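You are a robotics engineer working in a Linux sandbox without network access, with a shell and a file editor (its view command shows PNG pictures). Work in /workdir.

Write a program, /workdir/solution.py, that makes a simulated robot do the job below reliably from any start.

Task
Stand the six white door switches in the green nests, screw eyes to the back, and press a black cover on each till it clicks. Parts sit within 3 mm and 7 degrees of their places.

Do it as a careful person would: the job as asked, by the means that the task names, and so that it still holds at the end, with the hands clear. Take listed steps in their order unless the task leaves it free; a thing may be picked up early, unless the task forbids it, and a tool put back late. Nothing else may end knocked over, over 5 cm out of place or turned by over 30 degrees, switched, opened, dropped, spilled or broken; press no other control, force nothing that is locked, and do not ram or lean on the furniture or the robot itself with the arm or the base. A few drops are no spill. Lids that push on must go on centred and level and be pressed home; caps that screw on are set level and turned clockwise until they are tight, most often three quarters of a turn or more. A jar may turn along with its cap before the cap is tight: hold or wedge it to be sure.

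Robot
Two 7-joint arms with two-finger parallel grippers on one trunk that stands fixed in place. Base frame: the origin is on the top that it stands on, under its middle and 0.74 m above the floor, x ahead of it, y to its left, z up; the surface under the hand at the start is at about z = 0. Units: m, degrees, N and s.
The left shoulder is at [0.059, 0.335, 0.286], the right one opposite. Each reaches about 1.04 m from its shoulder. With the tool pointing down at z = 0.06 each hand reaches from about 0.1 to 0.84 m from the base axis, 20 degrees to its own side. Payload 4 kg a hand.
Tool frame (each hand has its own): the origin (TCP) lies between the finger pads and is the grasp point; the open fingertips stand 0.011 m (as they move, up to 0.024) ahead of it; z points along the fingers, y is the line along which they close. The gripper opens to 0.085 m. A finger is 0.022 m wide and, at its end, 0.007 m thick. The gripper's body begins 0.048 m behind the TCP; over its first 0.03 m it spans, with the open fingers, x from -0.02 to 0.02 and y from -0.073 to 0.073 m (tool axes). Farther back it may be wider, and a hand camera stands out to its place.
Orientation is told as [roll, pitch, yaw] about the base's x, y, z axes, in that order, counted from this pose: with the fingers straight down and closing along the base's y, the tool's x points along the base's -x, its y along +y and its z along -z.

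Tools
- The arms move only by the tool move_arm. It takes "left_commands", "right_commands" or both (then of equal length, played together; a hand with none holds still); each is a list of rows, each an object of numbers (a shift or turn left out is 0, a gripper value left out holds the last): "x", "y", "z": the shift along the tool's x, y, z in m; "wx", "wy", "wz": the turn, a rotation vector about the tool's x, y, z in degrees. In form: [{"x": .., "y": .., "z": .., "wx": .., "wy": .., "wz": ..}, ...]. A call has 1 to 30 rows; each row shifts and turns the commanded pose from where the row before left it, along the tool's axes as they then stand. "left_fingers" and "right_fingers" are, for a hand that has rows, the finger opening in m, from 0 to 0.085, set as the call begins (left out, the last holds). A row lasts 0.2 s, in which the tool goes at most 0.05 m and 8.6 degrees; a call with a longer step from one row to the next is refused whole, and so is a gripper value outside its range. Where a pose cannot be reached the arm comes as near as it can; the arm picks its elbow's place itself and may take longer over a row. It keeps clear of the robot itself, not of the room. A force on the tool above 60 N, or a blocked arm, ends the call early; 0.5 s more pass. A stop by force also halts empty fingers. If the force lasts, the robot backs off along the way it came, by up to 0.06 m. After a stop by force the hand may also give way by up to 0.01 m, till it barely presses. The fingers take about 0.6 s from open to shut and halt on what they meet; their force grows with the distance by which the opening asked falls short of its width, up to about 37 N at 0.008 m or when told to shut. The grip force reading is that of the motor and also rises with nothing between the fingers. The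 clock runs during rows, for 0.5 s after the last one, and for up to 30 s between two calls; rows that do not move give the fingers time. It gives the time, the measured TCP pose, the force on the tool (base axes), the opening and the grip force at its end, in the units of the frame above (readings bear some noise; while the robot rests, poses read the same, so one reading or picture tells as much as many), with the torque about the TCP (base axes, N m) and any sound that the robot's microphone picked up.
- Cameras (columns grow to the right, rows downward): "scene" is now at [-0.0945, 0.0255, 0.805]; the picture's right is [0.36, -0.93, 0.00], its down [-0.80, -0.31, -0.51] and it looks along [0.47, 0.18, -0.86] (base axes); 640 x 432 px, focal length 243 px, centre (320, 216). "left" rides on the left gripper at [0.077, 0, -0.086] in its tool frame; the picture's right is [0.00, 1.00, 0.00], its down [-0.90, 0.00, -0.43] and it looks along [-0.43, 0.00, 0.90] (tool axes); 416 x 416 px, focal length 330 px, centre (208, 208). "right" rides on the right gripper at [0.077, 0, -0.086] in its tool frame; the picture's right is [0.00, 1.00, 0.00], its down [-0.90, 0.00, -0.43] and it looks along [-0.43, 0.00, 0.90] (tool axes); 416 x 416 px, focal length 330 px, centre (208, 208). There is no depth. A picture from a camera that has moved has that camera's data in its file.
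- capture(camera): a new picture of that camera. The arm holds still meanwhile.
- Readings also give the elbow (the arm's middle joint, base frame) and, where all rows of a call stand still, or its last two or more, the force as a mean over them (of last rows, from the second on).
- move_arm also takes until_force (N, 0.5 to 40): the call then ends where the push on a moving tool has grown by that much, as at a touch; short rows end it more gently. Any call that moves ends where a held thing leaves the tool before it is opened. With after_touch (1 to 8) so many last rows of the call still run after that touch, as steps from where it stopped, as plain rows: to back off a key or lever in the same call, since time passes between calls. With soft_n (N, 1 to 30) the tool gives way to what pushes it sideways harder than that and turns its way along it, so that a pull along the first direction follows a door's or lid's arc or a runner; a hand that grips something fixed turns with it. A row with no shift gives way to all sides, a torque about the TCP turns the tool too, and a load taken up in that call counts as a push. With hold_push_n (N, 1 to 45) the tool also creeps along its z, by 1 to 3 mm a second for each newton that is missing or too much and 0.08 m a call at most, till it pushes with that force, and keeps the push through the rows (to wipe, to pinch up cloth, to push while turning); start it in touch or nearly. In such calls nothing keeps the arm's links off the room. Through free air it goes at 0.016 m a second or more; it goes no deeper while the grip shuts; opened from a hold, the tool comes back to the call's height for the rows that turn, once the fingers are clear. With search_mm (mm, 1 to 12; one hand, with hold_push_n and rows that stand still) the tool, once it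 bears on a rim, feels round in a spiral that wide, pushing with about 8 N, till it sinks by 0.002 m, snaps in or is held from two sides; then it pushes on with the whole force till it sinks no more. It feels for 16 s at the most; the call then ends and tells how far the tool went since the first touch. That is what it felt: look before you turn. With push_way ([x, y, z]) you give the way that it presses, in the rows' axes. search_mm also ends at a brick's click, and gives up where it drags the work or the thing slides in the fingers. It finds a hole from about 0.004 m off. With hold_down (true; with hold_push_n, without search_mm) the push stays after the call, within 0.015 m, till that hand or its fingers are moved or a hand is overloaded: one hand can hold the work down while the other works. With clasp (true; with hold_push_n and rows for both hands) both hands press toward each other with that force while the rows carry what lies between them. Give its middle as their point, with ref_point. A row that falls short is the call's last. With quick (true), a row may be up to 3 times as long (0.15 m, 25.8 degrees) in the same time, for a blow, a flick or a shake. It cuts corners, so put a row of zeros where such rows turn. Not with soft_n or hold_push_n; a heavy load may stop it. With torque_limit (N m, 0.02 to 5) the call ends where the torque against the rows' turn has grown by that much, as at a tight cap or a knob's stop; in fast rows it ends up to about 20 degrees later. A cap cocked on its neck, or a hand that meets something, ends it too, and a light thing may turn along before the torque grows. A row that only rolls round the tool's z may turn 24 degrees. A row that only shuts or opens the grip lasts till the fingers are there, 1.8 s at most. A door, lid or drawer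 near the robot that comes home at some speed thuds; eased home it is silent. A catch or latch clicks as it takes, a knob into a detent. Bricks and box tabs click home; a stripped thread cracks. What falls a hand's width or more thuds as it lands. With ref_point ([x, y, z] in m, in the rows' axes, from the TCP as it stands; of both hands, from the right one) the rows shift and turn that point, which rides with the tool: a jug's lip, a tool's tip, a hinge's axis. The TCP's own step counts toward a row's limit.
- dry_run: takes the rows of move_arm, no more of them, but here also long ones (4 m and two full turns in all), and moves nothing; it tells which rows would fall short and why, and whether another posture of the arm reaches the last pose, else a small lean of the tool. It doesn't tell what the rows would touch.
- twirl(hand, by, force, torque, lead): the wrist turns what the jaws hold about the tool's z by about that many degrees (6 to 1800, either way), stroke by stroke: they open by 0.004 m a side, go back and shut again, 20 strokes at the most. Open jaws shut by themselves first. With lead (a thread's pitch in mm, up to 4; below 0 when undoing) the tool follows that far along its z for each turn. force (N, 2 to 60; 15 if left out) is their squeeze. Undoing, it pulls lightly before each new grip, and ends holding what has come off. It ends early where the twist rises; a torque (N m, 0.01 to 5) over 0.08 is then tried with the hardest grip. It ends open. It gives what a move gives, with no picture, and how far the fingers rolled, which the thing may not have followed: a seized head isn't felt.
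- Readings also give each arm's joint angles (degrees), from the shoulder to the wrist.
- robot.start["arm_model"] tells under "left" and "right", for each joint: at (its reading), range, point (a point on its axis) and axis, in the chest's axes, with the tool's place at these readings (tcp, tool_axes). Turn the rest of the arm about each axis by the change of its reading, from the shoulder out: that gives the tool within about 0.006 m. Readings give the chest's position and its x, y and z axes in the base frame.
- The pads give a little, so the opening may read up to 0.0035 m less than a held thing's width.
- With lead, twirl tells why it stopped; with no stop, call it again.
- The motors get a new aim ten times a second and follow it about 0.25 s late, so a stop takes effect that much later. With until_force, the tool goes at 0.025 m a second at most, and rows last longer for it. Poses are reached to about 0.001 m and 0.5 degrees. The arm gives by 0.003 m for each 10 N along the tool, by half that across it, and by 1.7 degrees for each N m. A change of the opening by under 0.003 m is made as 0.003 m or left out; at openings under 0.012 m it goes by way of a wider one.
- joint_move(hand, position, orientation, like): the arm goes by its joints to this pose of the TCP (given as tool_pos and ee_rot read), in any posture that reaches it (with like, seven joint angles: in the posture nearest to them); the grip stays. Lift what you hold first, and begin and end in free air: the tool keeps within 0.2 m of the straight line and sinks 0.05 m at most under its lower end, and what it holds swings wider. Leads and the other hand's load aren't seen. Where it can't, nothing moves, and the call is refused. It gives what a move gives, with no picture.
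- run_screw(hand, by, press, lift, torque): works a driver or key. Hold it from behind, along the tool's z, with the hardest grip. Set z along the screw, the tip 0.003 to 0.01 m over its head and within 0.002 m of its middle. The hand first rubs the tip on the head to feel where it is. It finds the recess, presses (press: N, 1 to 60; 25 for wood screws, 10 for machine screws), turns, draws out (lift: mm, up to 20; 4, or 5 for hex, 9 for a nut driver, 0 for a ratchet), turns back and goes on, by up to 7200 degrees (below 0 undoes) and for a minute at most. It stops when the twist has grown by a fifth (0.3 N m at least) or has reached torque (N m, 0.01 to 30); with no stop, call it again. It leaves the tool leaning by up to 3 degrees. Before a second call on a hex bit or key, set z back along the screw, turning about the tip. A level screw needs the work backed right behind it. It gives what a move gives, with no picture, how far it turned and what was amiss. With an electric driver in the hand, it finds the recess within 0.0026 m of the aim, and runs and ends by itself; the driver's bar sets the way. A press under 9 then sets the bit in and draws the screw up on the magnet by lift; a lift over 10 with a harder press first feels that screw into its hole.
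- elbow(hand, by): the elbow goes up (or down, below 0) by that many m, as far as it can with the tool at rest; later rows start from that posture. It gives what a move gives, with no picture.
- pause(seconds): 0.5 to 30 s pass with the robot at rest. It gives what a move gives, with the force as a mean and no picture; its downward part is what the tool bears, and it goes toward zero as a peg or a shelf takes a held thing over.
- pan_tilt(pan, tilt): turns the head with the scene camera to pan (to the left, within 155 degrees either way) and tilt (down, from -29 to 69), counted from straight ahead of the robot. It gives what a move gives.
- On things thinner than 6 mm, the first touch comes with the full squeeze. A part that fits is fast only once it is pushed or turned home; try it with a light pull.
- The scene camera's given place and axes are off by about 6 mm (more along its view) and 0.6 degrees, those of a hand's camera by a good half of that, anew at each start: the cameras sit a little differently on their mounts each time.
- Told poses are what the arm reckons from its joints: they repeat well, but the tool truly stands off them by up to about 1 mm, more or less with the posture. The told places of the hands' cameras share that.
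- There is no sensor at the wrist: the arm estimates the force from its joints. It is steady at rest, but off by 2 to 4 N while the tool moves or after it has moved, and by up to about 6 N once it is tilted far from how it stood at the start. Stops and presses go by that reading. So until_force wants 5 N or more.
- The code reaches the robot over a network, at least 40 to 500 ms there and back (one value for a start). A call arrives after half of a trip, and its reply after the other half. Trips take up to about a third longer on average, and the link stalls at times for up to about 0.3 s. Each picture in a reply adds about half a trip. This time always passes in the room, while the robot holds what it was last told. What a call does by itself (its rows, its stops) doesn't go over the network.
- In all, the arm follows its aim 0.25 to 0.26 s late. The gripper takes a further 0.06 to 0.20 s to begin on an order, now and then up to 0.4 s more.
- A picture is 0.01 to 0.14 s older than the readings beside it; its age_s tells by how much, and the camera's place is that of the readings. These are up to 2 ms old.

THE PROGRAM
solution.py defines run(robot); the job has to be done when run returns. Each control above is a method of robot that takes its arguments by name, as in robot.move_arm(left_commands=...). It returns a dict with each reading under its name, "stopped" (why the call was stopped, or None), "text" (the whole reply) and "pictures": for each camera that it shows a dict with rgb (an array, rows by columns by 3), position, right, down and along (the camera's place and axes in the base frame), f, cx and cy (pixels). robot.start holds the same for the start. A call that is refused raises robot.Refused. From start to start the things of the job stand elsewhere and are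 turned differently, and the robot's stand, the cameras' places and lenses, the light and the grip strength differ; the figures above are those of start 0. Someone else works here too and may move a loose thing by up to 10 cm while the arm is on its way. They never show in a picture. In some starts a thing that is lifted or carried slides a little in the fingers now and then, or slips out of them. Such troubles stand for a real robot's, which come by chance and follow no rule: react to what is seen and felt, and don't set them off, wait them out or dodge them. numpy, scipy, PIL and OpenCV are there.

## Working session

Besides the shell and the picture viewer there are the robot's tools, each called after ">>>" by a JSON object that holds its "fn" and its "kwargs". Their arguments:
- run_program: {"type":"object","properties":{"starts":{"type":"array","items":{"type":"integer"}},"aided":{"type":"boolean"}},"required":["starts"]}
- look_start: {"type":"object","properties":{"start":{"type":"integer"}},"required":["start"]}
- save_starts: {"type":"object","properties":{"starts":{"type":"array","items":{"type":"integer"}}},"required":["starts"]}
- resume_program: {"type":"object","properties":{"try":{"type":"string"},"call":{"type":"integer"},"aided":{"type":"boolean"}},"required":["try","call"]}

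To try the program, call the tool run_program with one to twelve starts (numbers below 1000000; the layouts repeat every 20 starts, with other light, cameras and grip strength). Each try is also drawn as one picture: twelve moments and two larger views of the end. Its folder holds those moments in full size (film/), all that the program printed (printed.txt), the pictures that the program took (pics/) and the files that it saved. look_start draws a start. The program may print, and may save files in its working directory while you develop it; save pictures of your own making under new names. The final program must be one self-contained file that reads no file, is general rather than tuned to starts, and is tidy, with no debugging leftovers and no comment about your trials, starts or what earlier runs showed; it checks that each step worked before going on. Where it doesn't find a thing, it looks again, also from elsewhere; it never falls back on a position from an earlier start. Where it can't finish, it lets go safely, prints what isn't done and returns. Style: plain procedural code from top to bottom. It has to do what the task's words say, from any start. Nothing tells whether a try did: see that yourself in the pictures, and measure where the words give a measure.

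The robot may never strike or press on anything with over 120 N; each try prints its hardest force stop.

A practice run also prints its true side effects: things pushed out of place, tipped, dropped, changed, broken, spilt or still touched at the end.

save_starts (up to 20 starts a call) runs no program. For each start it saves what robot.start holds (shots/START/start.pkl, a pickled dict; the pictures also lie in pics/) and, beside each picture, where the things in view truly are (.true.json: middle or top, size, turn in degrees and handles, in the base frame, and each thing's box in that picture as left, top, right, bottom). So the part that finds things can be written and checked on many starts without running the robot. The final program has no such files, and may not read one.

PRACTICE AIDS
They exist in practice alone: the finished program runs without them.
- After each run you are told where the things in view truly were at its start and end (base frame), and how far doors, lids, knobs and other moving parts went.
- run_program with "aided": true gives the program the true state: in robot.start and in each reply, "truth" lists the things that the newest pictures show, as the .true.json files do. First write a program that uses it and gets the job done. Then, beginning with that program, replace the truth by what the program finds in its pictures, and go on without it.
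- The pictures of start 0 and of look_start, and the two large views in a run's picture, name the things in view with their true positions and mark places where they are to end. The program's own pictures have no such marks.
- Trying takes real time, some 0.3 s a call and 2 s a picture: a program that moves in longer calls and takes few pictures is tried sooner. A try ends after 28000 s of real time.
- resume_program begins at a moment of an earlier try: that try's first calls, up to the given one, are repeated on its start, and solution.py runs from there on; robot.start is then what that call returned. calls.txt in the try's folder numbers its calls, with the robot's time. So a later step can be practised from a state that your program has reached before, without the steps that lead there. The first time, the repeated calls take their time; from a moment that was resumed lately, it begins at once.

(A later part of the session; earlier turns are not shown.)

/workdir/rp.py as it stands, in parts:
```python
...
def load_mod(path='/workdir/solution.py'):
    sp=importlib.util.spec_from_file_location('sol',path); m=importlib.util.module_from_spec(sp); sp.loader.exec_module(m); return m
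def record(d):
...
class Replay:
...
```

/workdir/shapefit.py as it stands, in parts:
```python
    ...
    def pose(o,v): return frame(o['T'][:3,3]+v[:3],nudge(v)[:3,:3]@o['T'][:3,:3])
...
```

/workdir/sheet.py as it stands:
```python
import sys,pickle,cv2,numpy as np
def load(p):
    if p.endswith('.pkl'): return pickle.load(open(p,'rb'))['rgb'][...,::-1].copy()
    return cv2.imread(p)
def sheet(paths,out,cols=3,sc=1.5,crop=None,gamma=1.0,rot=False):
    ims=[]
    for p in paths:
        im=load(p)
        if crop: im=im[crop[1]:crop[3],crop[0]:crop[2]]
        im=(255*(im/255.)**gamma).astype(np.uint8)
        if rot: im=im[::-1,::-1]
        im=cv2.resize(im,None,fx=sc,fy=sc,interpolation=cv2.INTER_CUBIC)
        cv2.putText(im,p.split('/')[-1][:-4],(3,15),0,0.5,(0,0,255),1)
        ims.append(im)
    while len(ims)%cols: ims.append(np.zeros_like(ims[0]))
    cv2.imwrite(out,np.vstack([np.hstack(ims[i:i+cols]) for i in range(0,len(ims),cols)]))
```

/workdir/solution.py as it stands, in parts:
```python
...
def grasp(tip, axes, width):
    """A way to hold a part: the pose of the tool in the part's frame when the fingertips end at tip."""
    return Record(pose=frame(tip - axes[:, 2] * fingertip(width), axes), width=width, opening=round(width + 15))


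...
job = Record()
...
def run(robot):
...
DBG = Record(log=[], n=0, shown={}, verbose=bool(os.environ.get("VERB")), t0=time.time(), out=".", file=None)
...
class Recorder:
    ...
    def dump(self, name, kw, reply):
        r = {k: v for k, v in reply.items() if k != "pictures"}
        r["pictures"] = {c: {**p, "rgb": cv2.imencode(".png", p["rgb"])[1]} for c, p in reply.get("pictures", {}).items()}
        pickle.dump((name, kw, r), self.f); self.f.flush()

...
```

```bash
cd /workdir; for s in 4 6 7; do echo == $s; grep -v " see \| unknown " runs/007_start$s/log.txt | cut -c1-230 | head -42; done
```

```text
== 4
  8   14/  1 calibrate left 40.300000000000004 (-0.12 3.24 -6.35 0.12 0.11 0.06) 0.91
  8   14/  2 calibrate left 84.8 (-0.07 3.4 -6.8 0.14 0.11 0.17) 0.9
 24   41/  5 nest pattern 0.87 <315.0 229.0 0.0|0.0 0.0 0.0>
 24   42/  5 fixture 0.85 <316.8 229.3 0.1|-0.0 -0.0 -0.0>
 26   90/ 19 PLAN switch right nest 0 part <386.6 92.8 3.1|0.5 42.5 -19.7> tool <410.7 83.7 39.9|179.5 -27.5 160.1> to <347.9 283.3 54.5|-180.0 15.0 180.0>
 31  106/ 23 PLAN switch right nest 0 part <386.3 94.9 2.9|-0.2 44.9 -19.4> tool <409.9 86.7 41.3|-179.8 -20.9 160.7> to <344.3 283.3 54.9|-180.0 24.0 180.0>
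 37  117/ 26   grip 17.5 42.9 err (0.1 -0.3 0.1)
 42  125/ 26   in hand 0.48 (0.01 0.45 -0.2 -0.04 -0.19 0.07)
 42  126/ 27   refit fixture 0.3 <316.0 229.9 1.8|0.1 0.0 0.2>
 42  126/ 27 DELIVERY FAILED True <345.0 283.5 77.3|179.9 23.9 180.0>
 51  138/ 28 calibrate right 40.300000000000004 (-2.39 -0.06 -7.07 -0.12 0.06 0.14) 0.89
 51  139/ 29 calibrate right 85.1 (-2.51 -0.06 -7.69 -0.12 0.12 0.15) 0.84
 56  146/ 30 PLAN switch right nest 0 part <310.2 94.3 2.7|-0.3 42.7 -19.4> tool <334.7 85.9 39.3|-179.7 -27.7 160.7> to <347.9 283.3 54.5|-180.0 15.0 180.0>
 63  159/ 32   grip 17.5 42.5 err (0.1 0.4 -0.4)
 67  166/ 32     move right 2 {} <348.2 283.3 77.2|-180.0 15.0 180.0> err (-6.2 1.8 5.1) 0.7 F [-9.0 -2.7 10.6] w 17.5 None click
 68  168/ 32     move right 2 {} <348.2 283.3 77.2|-180.0 15.0 180.0> err (-3.2 2.1 3.6) 0.7 F [-13.3 -1.4 13.9] w 17.5 None 
 69  170/ 32     move right 2 {} <348.2 283.3 77.2|-180.0 15.0 180.0> err (0.5 1.8 -0) 0.5 F [-9.3 1.0 13.4] w 17.5 None 
 70  171/ 32   in hand 0.46 (-4.44 0.15 -3.51 -0.01 7.58 -0.01)
 70  171/ 32   refit fixture 0.86 <316.5 230.2 0.5|0.0 0.1 0.0>
 71  173/ 32     move right 2 {} <342.6 284.0 77.2|180.0 22.5 180.0> err (3.3 -0.9 -2.4) 0.4 F [-4.0 1.7 10.4] w 17.5 None 
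 72  175/ 32     move right 2 {} <342.6 284.0 77.2|180.0 22.5 180.0> err (3.1 -1.4 -2.3) 0.7 F [-1.3 2.1 7.3] w 17.5 None 
 73  176/ 32     move right 2 {} <342.6 284.0 77.2|180.0 22.5 180.0> err (3.1 -1.7 -1.6) 0.1 F [1.4 2.2 4.2] w 17.5 None 
 74  178/ 32     move right 2 {} <342.6 284.0 69.8|180.0 22.5 180.0> err (2 -0.6 4.6) 0.4 F [1.7 0.0 8.7] w 17.5 None 
 75  179/ 32     move right 2 {} <342.6 284.0 69.8|180.0 22.5 180.0> err (1.5 0.5 4.6) 0.4 F [3.3 -0.8 15.4] w 17.5 None 
 76  181/ 32     move right 2 {} <342.6 284.0 69.8|180.0 22.5 180.0> err (1.4 0.9 4.1) 0.3 F [5.0 -0.4 19.5] w 17.5 None 
 77  182/ 33   in hand 0.51 (2.48 0.09 -2.53 0.08 20.21 -0.15)
 77  182/ 33   refit fixture 0.88 <316.5 230.1 0.8|0.1 0.1 0.1>
 78  184/ 33     move right 4 {} <340.0 283.8 73.9|179.7 42.7 179.8> err (-0.6 1.4 -1.5) 9.8 F [0.5 -1.4 20.1] w 17.5 None 
 79  185/ 33     move right 3 {} <340.0 283.8 73.9|179.7 42.7 179.8> err (-0.5 1.4 -1.9) 9.3 F [0.4 -1.0 18.9] w 17.5 None 
 80  187/ 33     move right 3 {} <340.0 283.8 73.9|179.7 42.7 179.8> err (-0.4 1.5 -2) 9.3 F [0.4 -0.8 18.7] w 17.5 None 
 81  188/ 33     move right 3 {} <340.0 283.8 66.0|179.7 42.7 179.8> err (-0.3 1.6 5.9) 9.3 F [0.5 -0.6 18.5] w 17.5 None 
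 82  189/ 33     move right 3 {} <340.0 283.8 66.0|179.7 42.7 179.8> err (-0.3 1.7 5.9) 9.3 F [0.6 -0.4 18.3] w 17.5 None 
 83  190/ 33     move right 3 {} <340.0 283.8 66.0|179.7 42.7 179.8> err (-0.6 2 5.7) 9.3 F [0.7 -0.4 18.4] w 17.5 None 
 84  192/ 33   in hand 0.63 (1.22 0.04 -1.11 -0.03 3.68 -0.02)
 84  192/ 33   refit fixture 0.88 <316.2 230.3 0.5|0.0 0.1 0.0>
 85  193/ 33     move right 3 {} <340.5 284.0 71.7|179.8 46.4 179.7> err (-1.1 1.9 -0) 13.0 F [0.8 0.0 18.3] w 17.5 None 
 86  194/ 33     move right 3 {} <340.5 284.0 71.7|179.8 46.4 179.7> err (-1.1 1.9 -0) 13.0 F [0.8 -0.1 18.0] w 17.5 None 
 87  195/ 33     move right 3 {} <340.5 284.0 71.7|179.8 46.4 179.7> err (-1.1 2 -0.1) 13.0 F [1.1 0.2 18.2] w 17.5 None 
 88  197/ 33     move right 3 {} <340.5 284.0 64.9|179.8 46.4 179.7> err (-1.1 2 6.7) 13.0 F [0.8 0.1 18.0] w 17.5 None 
 89  198/ 33     move right 3 {} <340.5 284.0 64.9|179.8 46.4 179.7> err (-1.1 2 6.7) 13.0 F [0.8 0.0 18.1] w 17.5 None 
 90  199/ 33     move right 3 {} <340.5 284.0 64.9|179.8 46.4 179.7> err (-1.1 2 6.7) 13.0 F [0.6 0.2 17.9] w 17.5 None 
 91  200/ 34   in hand 0.67 (0.68 -0.01 -1.79 0.02 4.57 -0.1)
== 6
  7   13/  1 calibrate left 40.4 (-0.47 -2 -0.37 0.21 -0.06 -0.22) 0.89
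  7   13/  2 calibrate left 85.2 (-0.47 -2.03 -0.81 0.18 -0.06 -0.2) 0.84
 23   40/  5 nest pattern 0.82 <315.0 179.0 0.0|0.0 0.0 0.0>
 23   40/  5 fixture 0.8 <316.5 180.0 0.5|0.0 -0.0 -0.1>
 24   86/ 20 PLAN switch left nest 1 part <387.2 43.4 3.1|-0.2 42.9 -20.1> tool <411.6 34.6 39.7|-179.9 -27.9 160.0> to <347.6 179.9 54.9|180.0 15.0 179.9>
 31  102/ 22   grip 17.6 31.1 err (-0.3 -0.4 1.1)
 35  108/ 22     move left 2 {} <346.5 179.9 78.6|180.0 15.0 179.9> err (-1.5 -0.3 -0.2) 0.1 F [2.0 0.0 0.7] w 17.6 None 
 37  111/ 22   in hand 0.76 (-0.7 0.01 0.47 -0.21 -0.04 -0.07)
 37  111/ 22   refit fixture 0.84 <316.9 180.5 0.3|0.1 -0.0 0.0>
 39  115/ 22     move left 6 {'until_force': 8} <346.1 180.5 53.7|-179.9 15.0 179.9> err (1.2 0.2 1.4) 0.3 F [2.1 0.8 1.4] w 17.6 None 
 39  115/ 22   insert (1.2 0.2 -0.6) [2.1 0.8 1.4]
 42  119/ 22   refit fixture 0.82 <316.9 180.5 0.2|0.1 -0.0 0.0>
 42  119/ 22   in nest switch 1 0.75 (0.83 0.34 0.14 0.24 -0.99 -0.17)
 43  120/ 23 PLAN switch left nest 2 part <386.8 -27.0 3.2|-0.2 43.2 6.1> tool <412.8 -24.0 39.6|-179.8 -28.2 -173.9> to <348.0 126.4 54.6|179.9 15.0 -180.0>
 49  131/ 24   grip 17.6 31.0 err (0.2 0.3 0.1)
 54  139/ 25   in hand 0.79 (-0.69 0.02 0.7 0.03 -0.59 -0.02)
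 54  139/ 25   refit fixture 0.82 <317.0 180.2 0.6|0.1 0.0 0.1>
 56  143/ 25   insert (0.2 -0.6 -0.7) [2.1 0.5 2.5]
 59  147/ 25   refit fixture 0.8 <317.0 180.4 0.5|0.2 0.0 0.1>
 59  147/ 25   in nest switch 2 0.77 (0.46 -0.55 -0.1 -0.05 -1.51 0.36)
 62  153/ 25 PLAN switch right nest 0 part <307.0 43.1 3.4|0.1 43.1 -19.4> tool <331.6 34.4 39.9|179.9 -28.1 160.6> to <348.1 234.3 55.1|179.8 15.0 -180.0>
 69  171/ 29   grip 17.6 30.1 err (0.4 -0.2 -0.4)
 74  180/ 29   in hand 0.43 (-0.07 -0.33 -0.35 0.08 -0.67 -0.13)
 74  180/ 29   refit fixture 0.53 <318.0 178.6 -2.8|0.2 0.0 0.3>
 77  185/ 29   in hand 0.49 (1.99 -0.41 -2.9 -0.09 1.17 0.21)
 77  185/ 29   refit fixture 0.53 <318.0 178.5 -3.3|0.2 -0.0 0.3>
 79  188/ 30   in hand 0.5 (-0.93 -0.01 0.41 -0.03 0.6 -0.04)
 79  188/ 30   refit fixture 0.51 <318.2 178.5 -2.9|0.3 -0.0 0.3>
 81  192/ 30     move right 6 {'until_force': 8} <351.0 233.2 47.1|179.8 16.1 -179.8> err (0.2 -0.4 13.9) 0.3 F [-0.9 -0.7 0.7] w 17.6 stopped in row 5 (right hand): the force on the tool changed by as much as was asked; the comma
 81  192/ 30   insert (0.2 -0.4 11.9) [-0.9 -0.7 0.7]
 83  195/ 30   in hand 0.51 (-0.19 -0.01 0.27 0.03 -0.12 -0.08)
 83  195/ 30   refit fixture 0.52 <318.2 178.0 -3.0|0.2 -0.1 0.3>
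 85  198/ 30     move right 6 {'until_force': 8} <350.7 232.8 47.3|179.7 16.0 -179.8> err (0.3 0.3 13.6) 0.3 F [-0.4 -1.1 0.8] w 17.6 stopped in row 4 (right hand): the force on the tool changed by as much as was asked; the comman
 85  198/ 30   insert (0.3 0.3 11.6) [-0.4 -1.1 0.8]
 87  201/ 31   in hand 0.5 (-0.02 0.01 0.06 0.01 -0.02 -0.02)
 87  201/ 31   refit fixture 0.52 <318.5 178.3 -3.2|0.3 -0.1 0.3>
 89  204/ 31     move right 6 {'until_force': 8} <351.0 233.0 47.2|179.7 16.0 -179.9> err (0.9 0.3 13.8) 0.4 F [-0.3 -2.8 0.5] w 17.6 stopped in row 5 (right hand): the force on the tool changed by as much as was asked; the comman
 89  204/ 31   insert (0.9 0.3 11.8) [-0.3 -2.8 0.5]
 91  207/ 31   in hand 0.51 (-0.04 0.02 0.03 -0.03 -0.07 0.03)
 91  207/ 31   refit fixture 0.53 <318.5 178.1 -3.1|0.3 -0.1 0.3>
 93  210/ 31     move right 6 {'until_force': 8} <351.0 232.7 47.4|179.7 16.0 -179.8> err (-0.4 0.2 13.5) 0.5 F [-1.1 -0.7 0.3] w 17.6 stopped in row 5 (right hand): the force on the tool changed by as much as was asked; the comma
 93  210/ 31   insert (-0.4 0.2 11.5) [-1.1 -0.7 0.3]
== 7
  8   16/  2 calibrate left 40.4 (4.08 1.9 -2.71 -0.16 -0.13 0.2) 0.9
  8   17/  2 calibrate left 84.8 (3.87 2.09 -2.79 -0.11 -0.05 0.16) 0.87
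 24   40/  5 nest pattern 0.85 <265.0 81.0 0.0|0.0 0.0 0.0>
 24   40/  5 fixture 0.92 <267.0 80.5 0.3|-0.0 -0.0 0.1>
 25   83/ 18 PLAN switch left nest 0 part <336.7 -57.0 2.9|0.1 42.3 -19.7> tool <360.8 -65.6 39.8|179.9 -27.3 160.3> to <298.0 134.5 54.8|-180.0 15.0 -179.9>
 32   94/ 19   grip 17.6 36.7 err (0.5 -0.2 0.1)
 37  102/ 19   in hand 0.72 (-0.16 0 -0.68 0.03 0.11 -0.03)
 37  102/ 19   refit fixture 0.91 <266.8 80.1 0.3|0.0 0.0 0.1>
 39  106/ 19     move left 6 {'until_force': 8} <298.2 134.1 52.5|180.0 15.1 -179.9> err (-0.2 -0.2 2.1) 0.1 F [2.2 0.4 0.6] w 17.6 stopped in row 6 (left hand): the force on the tool changed by as much as was asked; the commanded
 39  106/ 19   insert (-0.2 -0.2 0.1) [2.2 0.4 0.6]
 42  110/ 19   refit fixture 0.88 <267.0 80.1 0.3|0.0 -0.1 0.2>
 42  110/ 19   in nest switch 0 0.77 (0.11 0.12 -0.09 0.13 -0.72 0.08)
 43  110/ 19 PLAN switch left nest 1 part <336.2 -127.3 3.0|-0.3 42.6 6.2> tool <361.7 -124.3 39.8|-179.8 -27.6 -173.7> to <298.1 80.2 54.8|180.0 15.1 -179.9>
 45  113/ 20     move left 9 {} <361.7 -124.3 84.8|-179.8 -27.6 -173.7> err (-0.6 -0.6 -1.5) 0.3 F [1.5 0.8 0.4] w 33.6 None 
 50  119/ 20   grip 17.6 37.0 err (0.4 0.4 0.2)
 55  127/ 20   in hand 0.72 (0.26 0.05 -0.73 0.26 -0.18 -0.33)
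 55  127/ 20   refit fixture 0.9 <266.5 80.0 -0.1|-0.0 -0.0 0.1>
 57  129/ 21   in hand 0.71 (-0.2 0.03 0.18 0.05 -0.19 -0.17)
 57  130/ 21   refit fixture 0.9 <266.5 80.1 0.3|0.0 -0.1 0.1>
 59  134/ 21     move left 6 {'until_force': 8} <298.2 80.0 52.7|179.6 14.7 179.6> err (0.3 0.1 2) 0.2 F [1.6 1.2 1.0] w 17.6 stopped in row 6 (left hand): the force on the tool changed by as much as was asked; the commanded pose 
 59  134/ 21   insert (0.3 0.1 -0) [1.6 1.2 1.0]
 62  138/ 21   refit fixture 0.88 <266.6 80.0 0.4|-0.0 -0.0 0.1>
 62  138/ 21   in nest switch 1 0.78 (0.8 -0.06 -0.46 -0.03 -0.76 0.18)
 63  139/ 21 PLAN switch left nest 2 part <257.1 -56.9 3.6|-0.1 43.1 -19.8> tool <281.6 -65.7 40.1|-179.9 -28.1 160.2> to <297.8 26.1 54.9|-180.0 15.0 -179.9>
 69  146/ 21   grip 17.6 36.8 err (-0.1 -0.2 -0.3)
 74  154/ 22   in hand 0.71 (-0.3 0.03 -0.13 -0.17 0.12 0.01)
 74  154/ 22   refit fixture 0.89 <266.5 80.4 0.3|0.1 -0.0 0.2>
 76  156/ 22   in hand 0.73 (0.18 0.01 -0.25 -0.08 0.16 0)
 76  156/ 22   refit fixture 0.89 <266.7 80.0 0.2|0.1 -0.0 0.2>
 78  160/ 22     move left 6 {'until_force': 8} <298.2 26.0 51.8|-179.9 15.3 -179.8> err (-0.1 0.2 2.5) 0.4 F [2.1 2.4 2.3] w 17.6 stopped in row 6 (left hand): the force on the tool changed by as much as was asked; the commanded 
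 78  160/ 22   insert (-0.1 0.2 0.5) [2.1 2.4 2.3]
 81  164/ 22   refit fixture 0.85 <266.7 80.1 0.1|0.1 -0.0 0.2>
 81  164/ 22   in nest switch 2 0.78 (1.22 -0.21 -0.35 0.04 -0.98 0.09)
 82  164/ 22 PLAN switch left nest 4 part <176.3 -65.2 3.3|0.2 43.3 13.8> tool <201.8 -59.0 39.7|179.8 -28.3 -166.2> to <223.8 79.9 54.5|179.9 15.0 -179.9>
 88  171/ 23   grip 17.6 36.7 err (0.5 -0.2 -0.4)
 93  178/ 23   in hand 0.64 (-2.04 0.09 1.6 -0.34 -1.07 0.11)
 93  178/ 23   refit fixture 0.9 <266.5 80.0 0.7|0.0 -0.0 0.1>
 95  181/ 23   in hand 0.68 (-0.08 -0.03 0.16 -0.24 -0.2 -0.03)
 95  182/ 23   refit fixture 0.91 <266.4 80.1 0.5|-0.0 0.0 0.1>
 97  185/ 24     move left 6 {'until_force': 8} <222.0 80.2 54.2|-179.4 13.7 -179.8> err (0.4 0.3 15.8) 0.3 F [2.8 -0.9 1.7] w 17.6 stopped in row 4 (left hand): the force on the tool changed by as much as was asked; the commanded
 97  185/ 24   insert (0.4 0.3 13.8) [2.8 -0.9 1.7]
 99  187/ 24   in hand 0.69 (-0.02 -0.02 -0.04 -0.17 0.09 0.07)
```

```bash
cd /workdir; grep -v " see \| unknown " runs/007_start7/log.txt | cut -c1-230 | sed -n 33,110p; python3 -c "
from sheet import *
sheet(['runs/007_start7/fit_%03d.jpg'%i for i in (93,95,99,)],'v/a.png',cols=3,sc=0.8)"; ls runs/007_start7 | head -80
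```

```text
 81  164/ 22   in nest switch 2 0.78 (1.22 -0.21 -0.35 0.04 -0.98 0.09)
 82  164/ 22 PLAN switch left nest 4 part <176.3 -65.2 3.3|0.2 43.3 13.8> tool <201.8 -59.0 39.7|179.8 -28.3 -166.2> to <223.8 79.9 54.5|179.9 15.0 -179.9>
 88  171/ 23   grip 17.6 36.7 err (0.5 -0.2 -0.4)
 93  178/ 23   in hand 0.64 (-2.04 0.09 1.6 -0.34 -1.07 0.11)
 93  178/ 23   refit fixture 0.9 <266.5 80.0 0.7|0.0 -0.0 0.1>
 95  181/ 23   in hand 0.68 (-0.08 -0.03 0.16 -0.24 -0.2 -0.03)
 95  182/ 23   refit fixture 0.91 <266.4 80.1 0.5|-0.0 0.0 0.1>
 97  185/ 24     move left 6 {'until_force': 8} <222.0 80.2 54.2|-179.4 13.7 -179.8> err (0.4 0.3 15.8) 0.3 F [2.8 -0.9 1.7] w 17.6 stopped in row 4 (left hand): the force on the tool changed by as much as was asked; the commanded
 97  185/ 24   insert (0.4 0.3 13.8) [2.8 -0.9 1.7]
 99  187/ 24   in hand 0.69 (-0.02 -0.02 -0.04 -0.17 0.09 0.07)
 99  187/ 24   refit fixture 0.9 <266.4 80.2 0.3|-0.0 -0.0 0.1>
101  190/ 24     move left 6 {'until_force': 8} <221.9 80.4 54.0|-179.2 13.9 -179.7> err (0.6 -0.1 15.7) 0.2 F [2.0 0.2 1.9] w 17.6 stopped in row 4 (left hand): the force on the tool changed by as much as was asked; the commanded
101  190/ 24   insert (0.6 -0.1 13.7) [2.0 0.2 1.9]
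103  193/ 24   in hand 0.68 (-0.09 -0.01 -0.05 -0.07 0.58 0.04)
103  193/ 24   refit fixture 0.89 <266.4 80.2 0.5|-0.0 -0.0 0.1>
105  197/ 24     move left 6 {'until_force': 8} <221.6 80.5 54.0|-179.1 14.4 -179.7> err (-0.3 0.8 15.9) 0.2 F [1.3 -0.8 1.9] w 17.6 stopped in row 4 (left hand): the force on the tool changed by as much as was asked; the commande
105  197/ 24   insert (-0.3 0.8 13.9) [1.3 -0.8 1.9]
107  199/ 25   in hand 0.71 (0.6 0.02 -0.79 -0.14 0.28 0.08)
107  199/ 25   refit fixture 0.89 <266.5 80.0 0.7|-0.0 -0.0 0.1>
109  202/ 25     move left 6 {'until_force': 8} <222.4 80.2 53.6|-179.0 14.7 -179.6> err (0.1 -0.4 16.2) 0.5 F [2.1 -0.9 0.9] w 17.6 stopped in row 4 (left hand): the force on the tool changed by as much as was asked; the commande
109  202/ 25   insert (0.1 -0.4 14.2) [2.1 -0.9 0.9]
110  204/ 25 DELIVERY FAILED True <222.7 80.3 76.9|-179.3 14.9 -179.5>
120  217/ 26 PLAN switch left nest 4 part <256.3 -124.7 3.4|0.2 43.2 -4.1> tool <282.4 -126.8 39.8|179.9 -28.2 175.8> to <223.6 79.9 55.1|-180.0 15.0 -179.9>
127  229/ 27   grip 17.6 37.1 err (-0.1 -0.1 -0.7)
131  236/ 27     move left 2 {} <224.0 79.9 77.6|-180.0 15.0 -179.9> err (1.6 -1 7.9) 1.0 F [4.9 2.9 24.6] w 17.6 None click
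132  237/ 27     move left 2 {} <224.0 79.9 77.6|-180.0 15.0 -179.9> err (0.6 -1.1 3.4) 0.4 F [4.7 2.8 32.7] w 17.6 None 
134  240/ 27   in hand 0.63 (-7.02 -0 -4.31 0.04 3.98 -0.06)
134  240/ 27   refit fixture 0.9 <266.6 80.1 0.5|0.0 -0.1 0.1>
135  243/ 27     move left 2 {} <217.5 80.0 77.5|179.9 19.0 -180.0> err (-0.6 -0.6 -1.8) 0.1 F [6.6 -1.8 29.6] w 17.2 None 
136  244/ 27     move left 2 {} <217.5 80.0 77.5|179.9 19.0 -180.0> err (-1.3 -0.1 -1.9) 0.5 F [2.9 -2.3 25.7] w 17.2 None 
137  245/ 27     move left 2 {} <217.5 80.0 77.5|179.9 19.0 -180.0> err (-1.6 0.2 -1.9) 0.4 F [1.2 -0.9 20.1] w 17.2 None 
138  247/ 27     move left 2 {} <217.5 80.0 68.6|179.9 19.0 -180.0> err (-1 0.4 4.2) 0.5 F [-0.1 -0.4 32.9] w 17.2 None 
139  249/ 27     move left 2 {} <217.5 80.0 68.6|179.9 19.0 -180.0> err (1.3 0.6 -1.4) 0.5 F [-0.9 0.6 29.7] w 17.2 None 
140  251/ 27     move left 2 {} <217.5 80.0 68.6|179.9 19.0 -180.0> err (1.3 0.7 -1.3) 0.3 F [0.6 0.1 24.4] w 17.2 None 
141  252/ 27   in hand 0.63 (-5.03 -0.3 -6.75 -0.24 -0.07 -0.04)
141  252/ 27   refit fixture 0.86 <266.7 80.2 0.3|-0.0 -0.1 0.1>
142  255/ 28     move left 2 {} <215.0 80.5 67.3|-179.8 19.0 -180.0> err (2.4 0.2 -0) 0.1 F [6.8 1.0 22.8] w 17.2 None 
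144  259/ 28     move left 2 {} <215.0 80.5 60.3|-179.8 19.0 -180.0> err (-0.6 -0.1 4.6) 0.6 F [6.0 2.4 34.6] w 17.6 None 
145  261/ 28     move left 2 {} <215.0 80.5 60.3|-179.8 19.0 -180.0> err (0.3 0.2 3.5) 0.7 F [5.1 0.9 47.5] w 17.6 None 
146  262/ 28     move left 2 {} <215.0 80.5 60.3|-179.8 19.0 -180.0> err (1.3 0.3 2.8) 0.5 F [8.0 1.6 54.0] w 17.6 None 
147  264/ 28   in hand 0.62 (-1.06 0.06 -5.41 -0.06 -0.39 -0.13)
147  264/ 28   refit fixture 0.88 <266.4 80.3 0.4|-0.0 -0.1 0.2>
148  266/ 28     move left 2 {} <215.6 80.5 63.1|-179.8 18.6 179.9> err (1.2 0.1 -1.1) 0.4 F [11.2 -0.1 53.7] w 17.6 None 
149  267/ 28     move left 2 {} <215.6 80.5 63.1|-179.8 18.6 179.9> err (1.4 0.1 -1.1) 0.3 F [13.7 0.8 48.8] w 17.6 None 
150  269/ 28     move left 2 {} <215.6 80.5 63.1|-179.8 18.6 179.9> err (1.2 0.1 -1.1) 0.2 F [17.5 -0.4 44.2] w 17.6 None 
151  271/ 28     move left 2 {} <215.6 80.5 55.0|-179.8 18.6 179.9> err (1 0.2 8.1) 0.9 F [0.6 0.8 7.7] w 17.6 stopped in row 2 (left hand): the force on the tool passed its limit at 66 N (the readings are from after the stop); th
152  272/ 28   in hand 0.72 (3.25 0.03 -5.22 -0.05 3.19 0.14)
152  272/ 28   refit fixture 0.89 <266.5 80.3 0.4|-0.0 -0.1 0.2>
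154  276/ 28     move left 2 {} <219.6 80.4 51.0|-179.7 21.8 -179.9> err (-2.7 0.4 10.5) 0.9 F [-8.1 1.5 50.8] w 17.2 None 
155  278/ 28     move left 2 {} <219.6 80.4 51.0|-179.7 21.8 -179.9> err (-3.1 0.4 10.6) 1.0 F [1.3 1.7 4.4] w 17.6 stopped in row 2 (left hand): the force on the tool passed its limit at 87 N (the readings are from after the stop
155  278/ 28 DELIVERY FAILED True <216.5 80.8 61.6|-178.8 22.3 -179.7>
165  292/ 30 PLAN switch left nest 4 part <176.3 -126.0 3.2|0.2 43.2 0.6> tool <202.5 -125.8 39.6|179.9 -28.2 -179.4> to <223.6 80.1 54.8|-180.0 15.1 -179.8>
172  301/ 30   grip 17.6 36.9 err (-0.2 -0.1 0.2)
176  308/ 30     move left 2 {} <223.4 80.1 77.9|-180.0 15.1 -179.8> err (0.3 -0.6 3.5) 0.5 F [3.2 0.3 11.5] w 17.6 None click
177  309/ 30     move left 2 {} <223.4 80.1 77.9|-180.0 15.1 -179.8> err (0.5 -0.8 3.2) 0.4 F [2.4 0.0 21.2] w 17.6 None 
178  311/ 30     move left 2 {} <223.4 80.1 77.9|-180.0 15.1 -179.8> err (0.5 -1.9 2.4) 0.8 F [3.7 -1.4 27.2] w 17.6 None 
179  312/ 30   in hand 0.68 (-2.47 0 -2.88 -0.15 6.84 0.07)
179  312/ 30   refit fixture 0.88 <266.3 80.0 0.5|-0.0 -0.1 0.1>
181  316/ 31     move left 2 {} <219.7 80.0 71.6|-179.8 21.9 -179.8> err (1.9 1.7 -0.2) 0.2 F [7.4 -2.0 28.1] w 17.2 None 
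182  318/ 31     move left 2 {} <219.7 80.0 71.6|-179.8 21.9 -179.8> err (-0.1 1.6 -0.7) 0.4 F [9.0 0.2 25.1] w 17.2 None 
184  320/ 31   in hand 0.69 (-8.25 -0.16 -3.82 0.09 3.02 -0.37)
184  320/ 31   refit fixture 0.86 <266.6 80.1 0.3|-0.0 -0.1 0.1>
185  322/ 31     move left 2 {} <213.1 80.2 71.3|180.0 24.9 179.8> err (-2.1 -0.1 -2.7) 0.1 F [5.0 0.0 19.7] w 17.2 None 
186  324/ 31     move left 2 {} <213.1 80.2 71.3|180.0 24.9 179.8> err (-1.7 0 -2.5) 0.6 F [1.3 0.6 10.6] w 17.2 None 
187  325/ 31     move left 2 {} <213.1 80.2 71.3|180.0 24.9 179.8> err (-0.8 0.2 -1.8) 0.3 F [-0.5 0.2 5.1] w 17.2 None 
188  327/ 31     move left 2 {} <213.1 80.2 64.0|180.0 24.9 179.8> err (-0.3 0.1 4.5) 0.3 F [-3.4 -0.8 20.9] w 17.2 None 
189  329/ 31     move left 2 {} <213.1 80.2 64.0|180.0 24.9 179.8> err (0.9 -1.2 1.5) 0.4 F [-1.2 -2.3 22.6] w 17.2 None 
191  332/ 31   in hand 0.6 (-0.13 0.01 -7.79 -0.06 -12.18 -0.15)
191  332/ 31   refit fixture 0.89 <266.6 80.3 0.4|-0.0 -0.1 0.2>
193  335/ 31     move left 2 {} <218.9 80.4 57.9|180.0 12.8 179.7> err (0.5 -0.1 2) 0.2 F [-1.2 1.2 27.5] w 17.2 None 
194  337/ 31     move left 2 {} <218.9 80.4 57.9|180.0 12.8 179.7> err (0.2 0 1.8) 0.2 F [0.0 1.5 32.0] w 17.2 None 
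196  340/ 32   in hand 0.64 (-0.55 0.06 -7.16 0.1 3.19 0.08)
196  340/ 32   refit fixture 0.87 <266.7 80.3 0.4|-0.0 -0.1 0.2>
197  342/ 32     move left 2 {} <219.2 80.3 58.2|179.9 15.9 179.8> err (-1.4 -0.1 0.6) 0.5 F [-3.2 -2.3 39.7] w 17.6 None 
198  344/ 32     move left 2 {} <219.2 80.3 58.2|179.9 15.9 179.8> err (-1.5 -0.3 0.6) 0.1 F [-4.5 -0.2 42.4] w 17.6 None 
200  347/ 32     move left 2 {} <219.2 80.3 50.6|179.9 15.9 179.8> err (-0.2 0.1 1.8) 0.2 F [2.8 -4.2 12.5] w 17.6 stopped in row 2 (left hand): the force on the tool passed its limit at 74 N (the readings are from after the stop)
200  347/ 32 DELIVERY FAILED True <219.0 80.4 52.4|180.0 15.9 180.0>
201  348/ 32     move left 1 {'left_fingers': 0.033} <219.0 80.4 52.4|180.0 15.9 180.0> err (-1.2 0.2 6.3) 0.0 F [1.5 1.0 -0.3] w 33.2 None 
calls.txt
film
film.png
fit_012.jpg
fit_015.jpg
fit_018.jpg
fit_021.jpg
fit_024.jpg
fit_029.jpg
fit_037.jpg
fit_042.jpg
fit_047.jpg
fit_055.jpg
fit_057.jpg
fit_062.jpg
fit_066.jpg
fit_074.jpg
fit_076.jpg
fit_081.jpg
fit_085.jpg
fit_093.jpg
fit_095.jpg
fit_099.jpg
fit_103.jpg
fit_107.jpg
fit_116.jpg
fit_119.jpg
fit_124.jpg
fit_134.jpg
fit_141.jpg
fit_147.jpg
fit_152.jpg
fit_161.jpg
fit_164.jpg
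fit_169.jpg
fit_179.jpg
fit_184.jpg
fit_191.jpg
fit_196.jpg
fit_207.jpg
fit_210.jpg
fit_214.jpg
fit_217.jpg
fit_220.jpg
fit_228.jpg
fit_233.jpg
fit_243.jpg
fit_246.jpg
fit_250.jpg
fit_256.jpg
fit_266.jpg
fit_274.jpg
fit_276.jpg
fit_284.jpg
fit_292.jpg
fit_300.jpg
fit_302.jpg
fit_311.jpg
fit_320.jpg
fit_323.jpg
fit_328.jpg
fit_344.jpg
fit_347.jpg
fit_351.jpg
log.txt
pics
printed.txt
record.pkl
solution.py
```

```bash
cd /workdir; python3 -c "
from sheet import *
sheet(['runs/007_start7/fit_%03d.jpg'%i for i in (76,93,95,99)],'v/a.png',cols=2,sc=0.9)"
```

```text
(no output)
```

View /workdir/v/a.png

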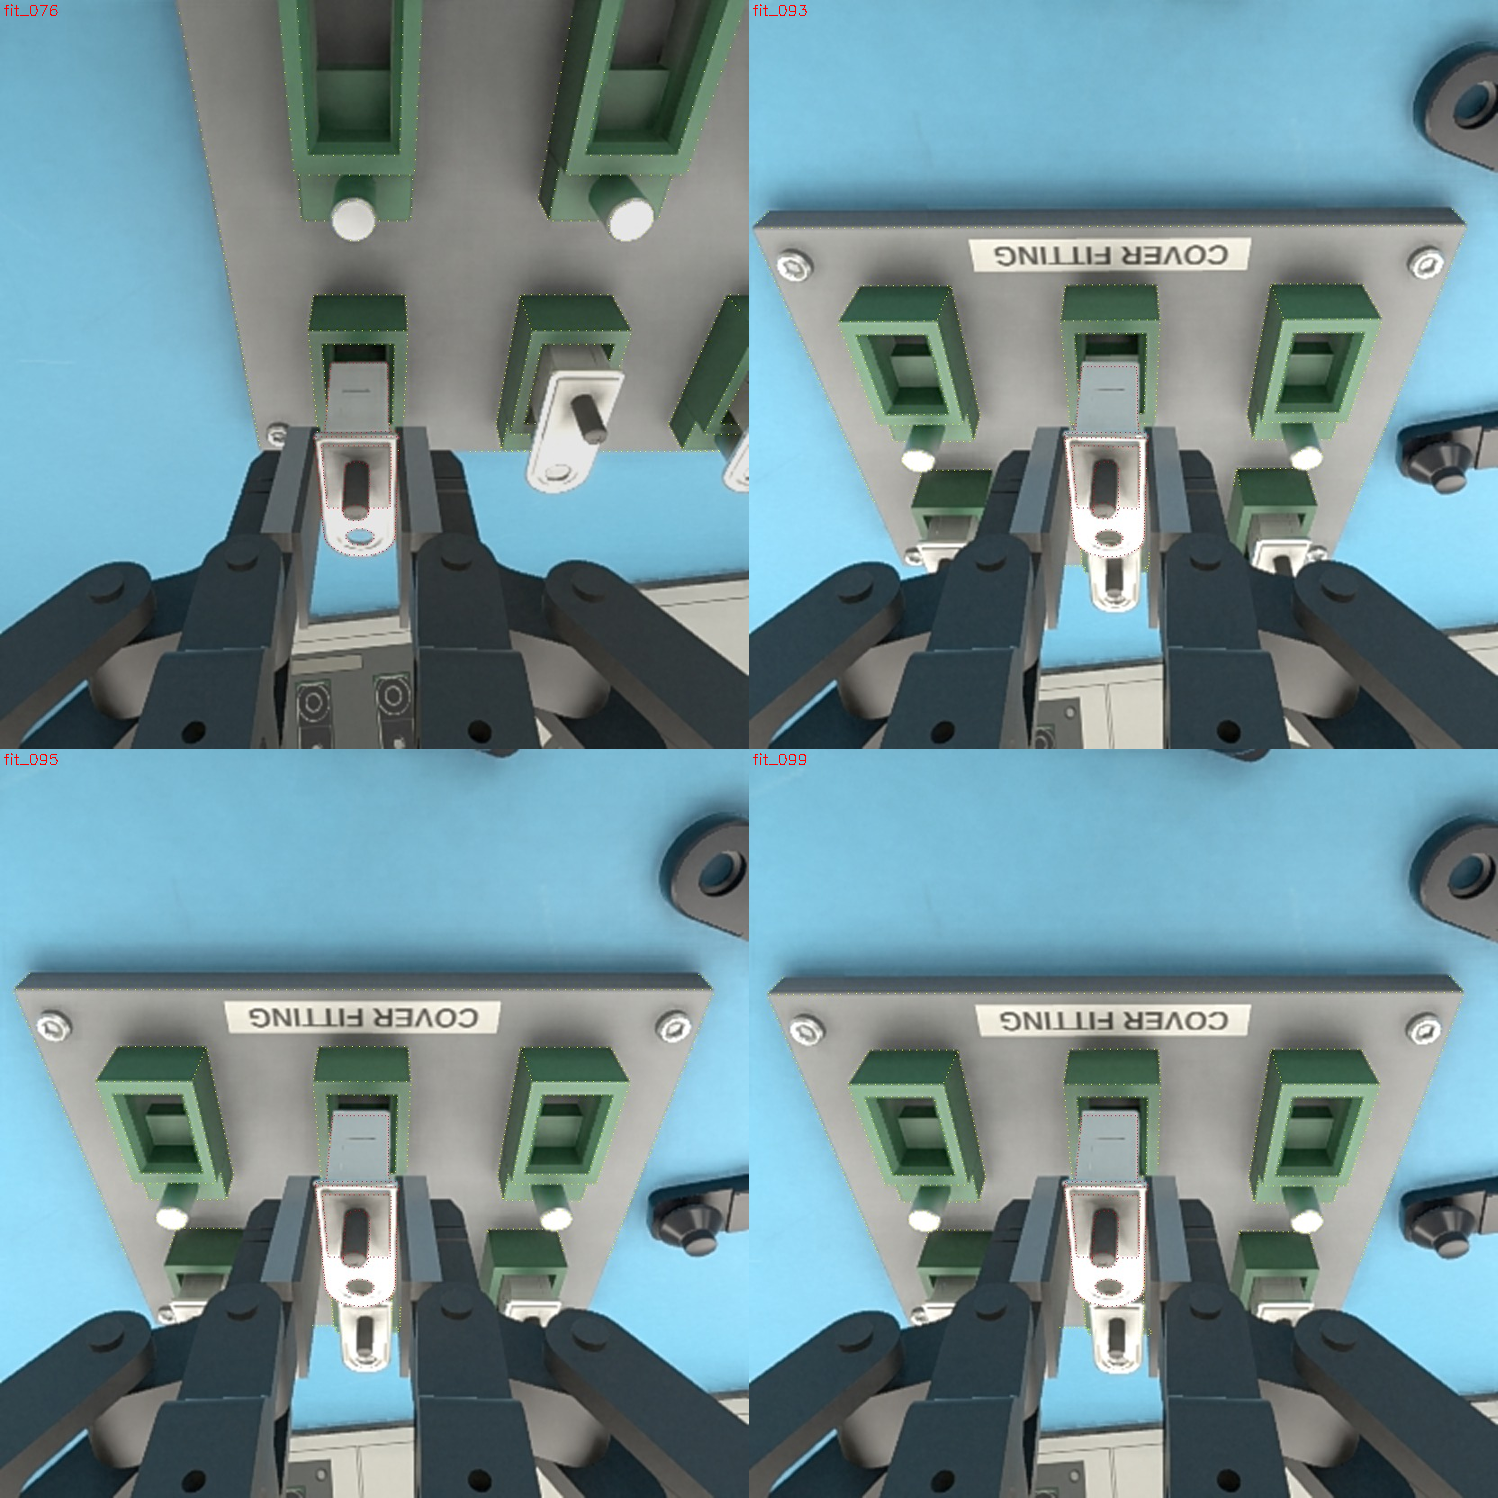

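```bash
cd /workdir; python3 -c "
from sheet import *
sheet(['runs/007_start7/fit_%03d.jpg'%i for i in (76,99,107)],'v/a.png',cols=3,sc=2.6,crop=(300,360,500,680))"; grep -n " see " runs/007_start7/log.txt | sed -n 1,60p | awk '$2==85 || $1 ~ /85/' | head; grep "^ 85" runs/007_start7/log.txt
```

```text
73: 85  167/ 23   see switch 0.61 [0.8 0.72 0.99 0.04 (114 158 186)] <176.6 -126.7 3.2|0.1 43.0 0.7>
74: 85  167/ 23   see switch 0.59 [0.85 0.72 0.96 0.07 (106 175 197)] <176.8 -65.4 3.2|0.4 42.9 13.9>
 85  167/ 23   see switch 0.61 [0.8 0.72 0.99 0.04 (114 158 186)] <176.6 -126.7 3.2|0.1 43.0 0.7>
 85  167/ 23   see switch 0.59 [0.85 0.72 0.96 0.07 (106 175 197)] <176.8 -65.4 3.2|0.4 42.9 13.9>
```

View /workdir/v/a.png

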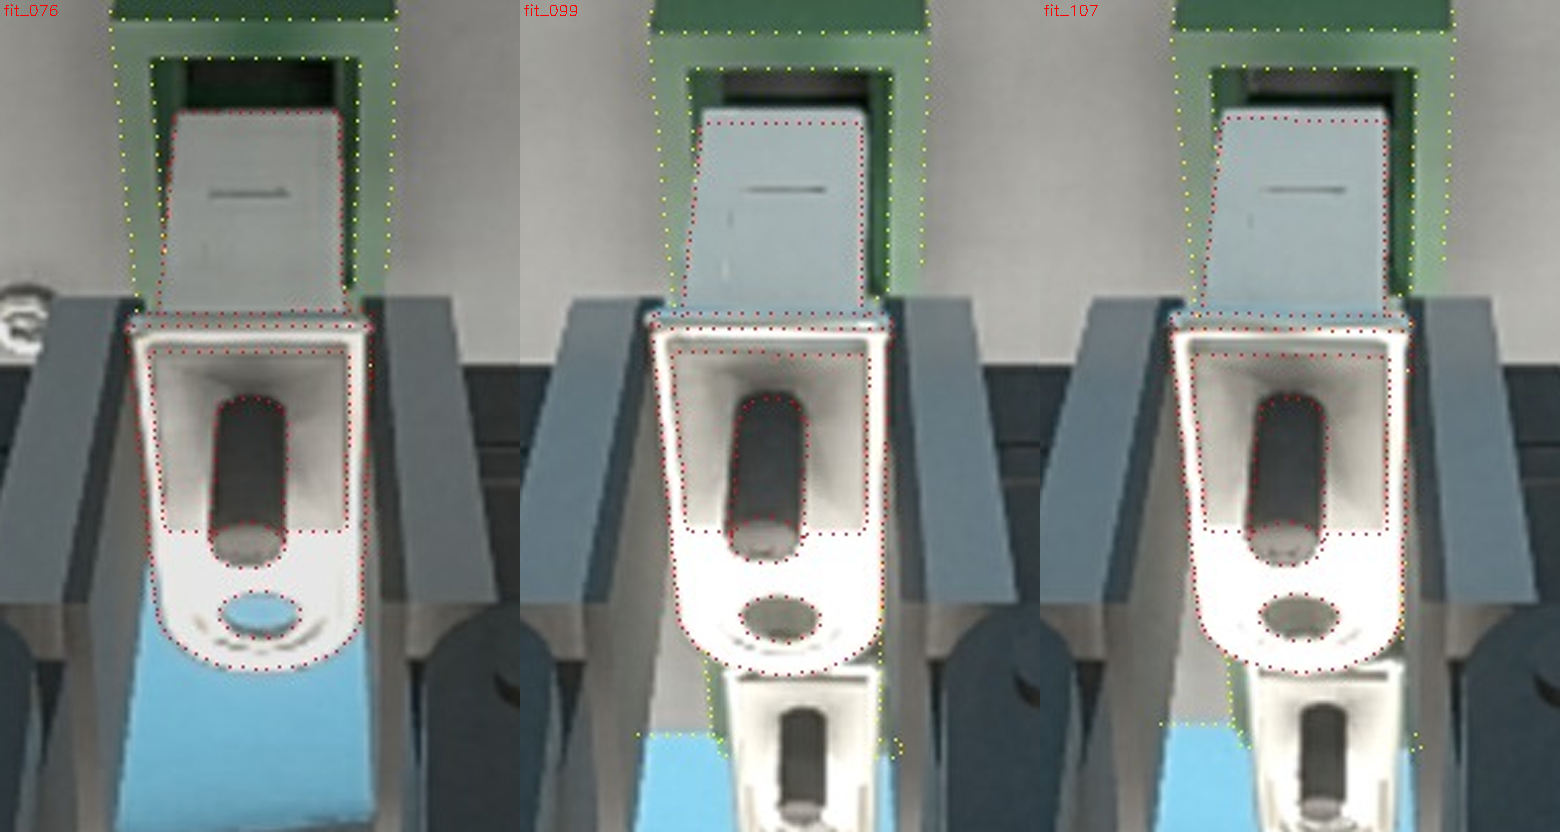

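```bash
cd /workdir; for d in runs/006_start0 runs/006_start1 runs/007_start3 runs/007_start5; do echo == $d; grep -A12 " grip " $d/log.txt | awk '/ grip /{g=$5;f=1} / in hand /{if(f){print g, $0; f=0}}' | cut -c1-100; grep -c "left the tool\|leaves" $d/log.txt; done; cat shots/0/pics/*scene*.true.json | head -c 900; grep -h "stopped" runs/007*/log.txt | sed 's/.*stopped in row [0-9]* (\w* hand): //' | cut -c1-50 | sort | uniq -c | sort -rn | head
```

```text
== runs/006_start0
err  43   in hand 0.75 (0.42 0 0.91 0.89 -1.66 0)
err  62   in hand 0.72 (-0.24 0.06 1.18 -0.39 0.65 -0.13)
err  85   in hand 0.7 (0.43 0.04 -0.81 0.21 0.19 -0.05)
err 104   in hand 0.76 (-0.22 0.02 0.61 -0.54 -1.88 -0.08)
err 127   in hand 0.78 (-0.2 0.02 0.59 0.4 -1.74 0.28)
err 144   in hand 0.8 (-0.68 -0 1.08 -0.48 -0.1 0.16)
0
== runs/006_start1
err  41   in hand 0.78 (-0.06 0.01 0.91 -0.09 -1.72 -0.05)
err  70   in hand 0.72 (-0.39 0.06 0.62 -0.67 -0.33 -0.04)
err  94   in hand 0.68 (-0.14 -0.03 0 1.29 -0.42 -0.25)
err 111   in hand 0.76 (-0.24 -0.04 -0.69 1.53 -0.04 -0.25)
err 136   in hand 0.78 (-1.5 0.03 1.48 -0.53 -0.12 -0.05)
err 155   in hand 0.75 (0.42 0.04 0.63 -0.01 -2.36 0.07)
0
== runs/007_start3
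17.5  59  114/ 23   in hand 0.65 (-0.12 0.04 -0.53 0.39 -0.07 -0.09)
17.5  78  142/ 27   in hand 0.77 (0.47 0.05 -0.21 0.12 -0.63 0.05)
17.5  95  167/ 30   in hand 0.75 (0.58 0.03 -0.17 0.38 -1.57 -0.11)
17.5 112  187/ 31   in hand 0.73 (-0.25 0 -0.59 -0.01 -0.18 -0.11)
17.5 131  214/ 34   in hand 0.77 (0.11 0.01 0.13 0.04 -0.54 -0.12)
17.5 150  247/ 36   in hand 0.77 (0.02 0.03 -0.35 0.52 -0.12 -0.15)
22.4 172  289/ 38   in hand 0.6 (0.53 0.03 -0.8 0.04 1.1 0.16)
22.7 199  332/ 40   in hand 0.62 (0.02 -0.02 -1.26 0.03 0.09 -0.01)
22.4 222  369/ 42   in hand 0.64 (0.48 0.06 -0.86 0.03 0.93 0.02)
22.4 246  407/ 44   in hand 0.68 (-0.14 -0 -0.37 0.25 -0.82 -0.06)
22.4 267  437/ 45   in hand 0.68 (0.31 0.07 -1.46 0.11 0.22 0.14)
22.4 291  476/ 46   in hand 0.64 (0.42 0.05 -1.05 -0.1 0.7 0.13)
0
== runs/007_start5
17.6  39   99/ 22   in hand 0.67 (-1.94 0.04 1.95 0.34 2.66 -0.23)
17.6  58  127/ 26   in hand 0.66 (-1.97 0.1 2.8 0.25 3.78 -0.2)
17.6  77  158/ 30   in hand 0.63 (0.11 0.04 -0.74 0.39 -0.46 0.02)
17.6  96  181/ 32   in hand 0.7 (0.23 0.04 -0.37 0.66 -0.02 -0.16)
17.6 117  216/ 34   in hand 0.63 (-0.79 0.51 1.33 0.4 -0.43 0.15)
17.6 136  244/ 35   in hand 0.58 (0.64 0.33 0.41 0.08 -2.04 0.1)
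22.4 155  276/ 37   in hand 0.66 (0.82 0.01 -1.86 0.05 1.19 -0.19)
22.4 180  317/ 38   in hand 0.66 (-0.17 0.56 1.11 0.11 0 -0.08)
22.4 203  348/ 39   in hand 0.61 (-0.44 0.47 0.13 0.01 0.98 0.24)
22.4 224  375/ 40   in hand 0.67 (0.24 0.55 0.11 0.07 -0.04 0.2)
22.4 249  424/ 42   in hand 0.68 (-0.16 0.47 0.03 -0.25 -1.19 0.25)
22.4 266  442/ 44   in hand 0.7 (0.49 0.59 0.24 0.03 -0.72 0.39)
22.4 288  478/ 46   in hand 0.71 (0.57 -0.16 -1.57 0.32 -0.05 -0)
22.4 309  517/ 48   in hand 0.7 (-0.06 0.51 0.53 0.03 -0.17 0.16)
0
{"time_s": 0.0, "things": [{"name": "white door switch", "centre": [0.242, -0.011, 0.008], "size": [0.045, 0.018, 0.028], "yaw": 13.0, "tilt": 43, "foot_top_z": [-0.018, 0.033], "box": [363, 252, 369, 265]}, {"name": "white door switch", "centre": [0.242, -0.076, 0.008], "size": [0.045, 0.018, 0.028], "yaw": 1.0, "tilt": 43, "foot_top_z": [-0.018, 0.033], "box": [381, 259, 388, 272]}, {"name": "white door switch", "centre": [0.322, -0.013, 0.008], "size": [0.045, 0.018, 0.028], "yaw": -20.0, "tilt": 43, "foot_top_z": [-0.018, 0.033], "box": [367, 234, 377, 244]}, {"name": "white door switch", "centre": [0.322, -0.076, 0.008], "size": [0.045, 0.018, 0.028], "yaw": -4.0, "tilt": 43, "foot_top_z": [-0.018, 0.033], "box": [386, 239, 393, 251]}, {"name": "white door switch", "centre": [0.402, -0.013, 0.008], "size": [0.045, 0.018, 0.028], "yaw": -20.0, "tilt": 43, "foot_top_z": [-0.018, 0.033     16 the force on the tool changed by as much as was as
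      2 the arm was blocked; the commanded pose is now the
      1 the force on the tool passed its limit at 87 N (th
      1 the force on the tool passed its limit at 74 N (th
      1 the force on the tool passed its limit at 66 N (th
      1 the arm was blocked (hand on the other arm); the c
```

```bash
cd /workdir; cat > t_ds.py <<'E'
import sys,pickle,copy
from rp import *
out=[]
for d in sys.argv[1:]:
    S=load_mod(d+'/solution.py'); R=Replay(record(d)); R.mod=S; S.DBG.out='/tmp/rp'
    S.show=lambda *a:None
    orig=S.find_in_hand; seen={}
    def hook(pic):
        h=S.job.held
        if not hasattr(h,'first'): h.first=h.pose.copy()
        if pic.hand in S.job.calibrated:
            out.append(dict(run=d,n=S.DBG.n,kind=h.kind.name,first=h.first,prev=h.pose.copy(),width=h.grasp.width,pic={k:v for k,v in vars(pic).items()}))
        return orig(pic)
    S.find_in_hand=hook
    try: S.run(R)
    except End as e: print(d,'ended',e)
pickle.dump(out,open('/tmp/ds_%s.pkl'%sys.argv[1].split('/')[-1],'wb')); print(len(out))
E
nproc; for s in 3 5 6 7; do python3 t_ds.py runs/007_start$s & done; wait
```

```text
2
6 of 6 switches stand in their nests, and 6 of 6 covers are pressed on.
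18
6 of 6 switches stand in their nests, and 6 of 6 covers are pressed on.
10
3 of 6 switches stand in their nests, and 2 of 6 covers are pressed on.
22
2 of 6 switches stand in their nests, and 0 of 6 covers are pressed on.
24
```

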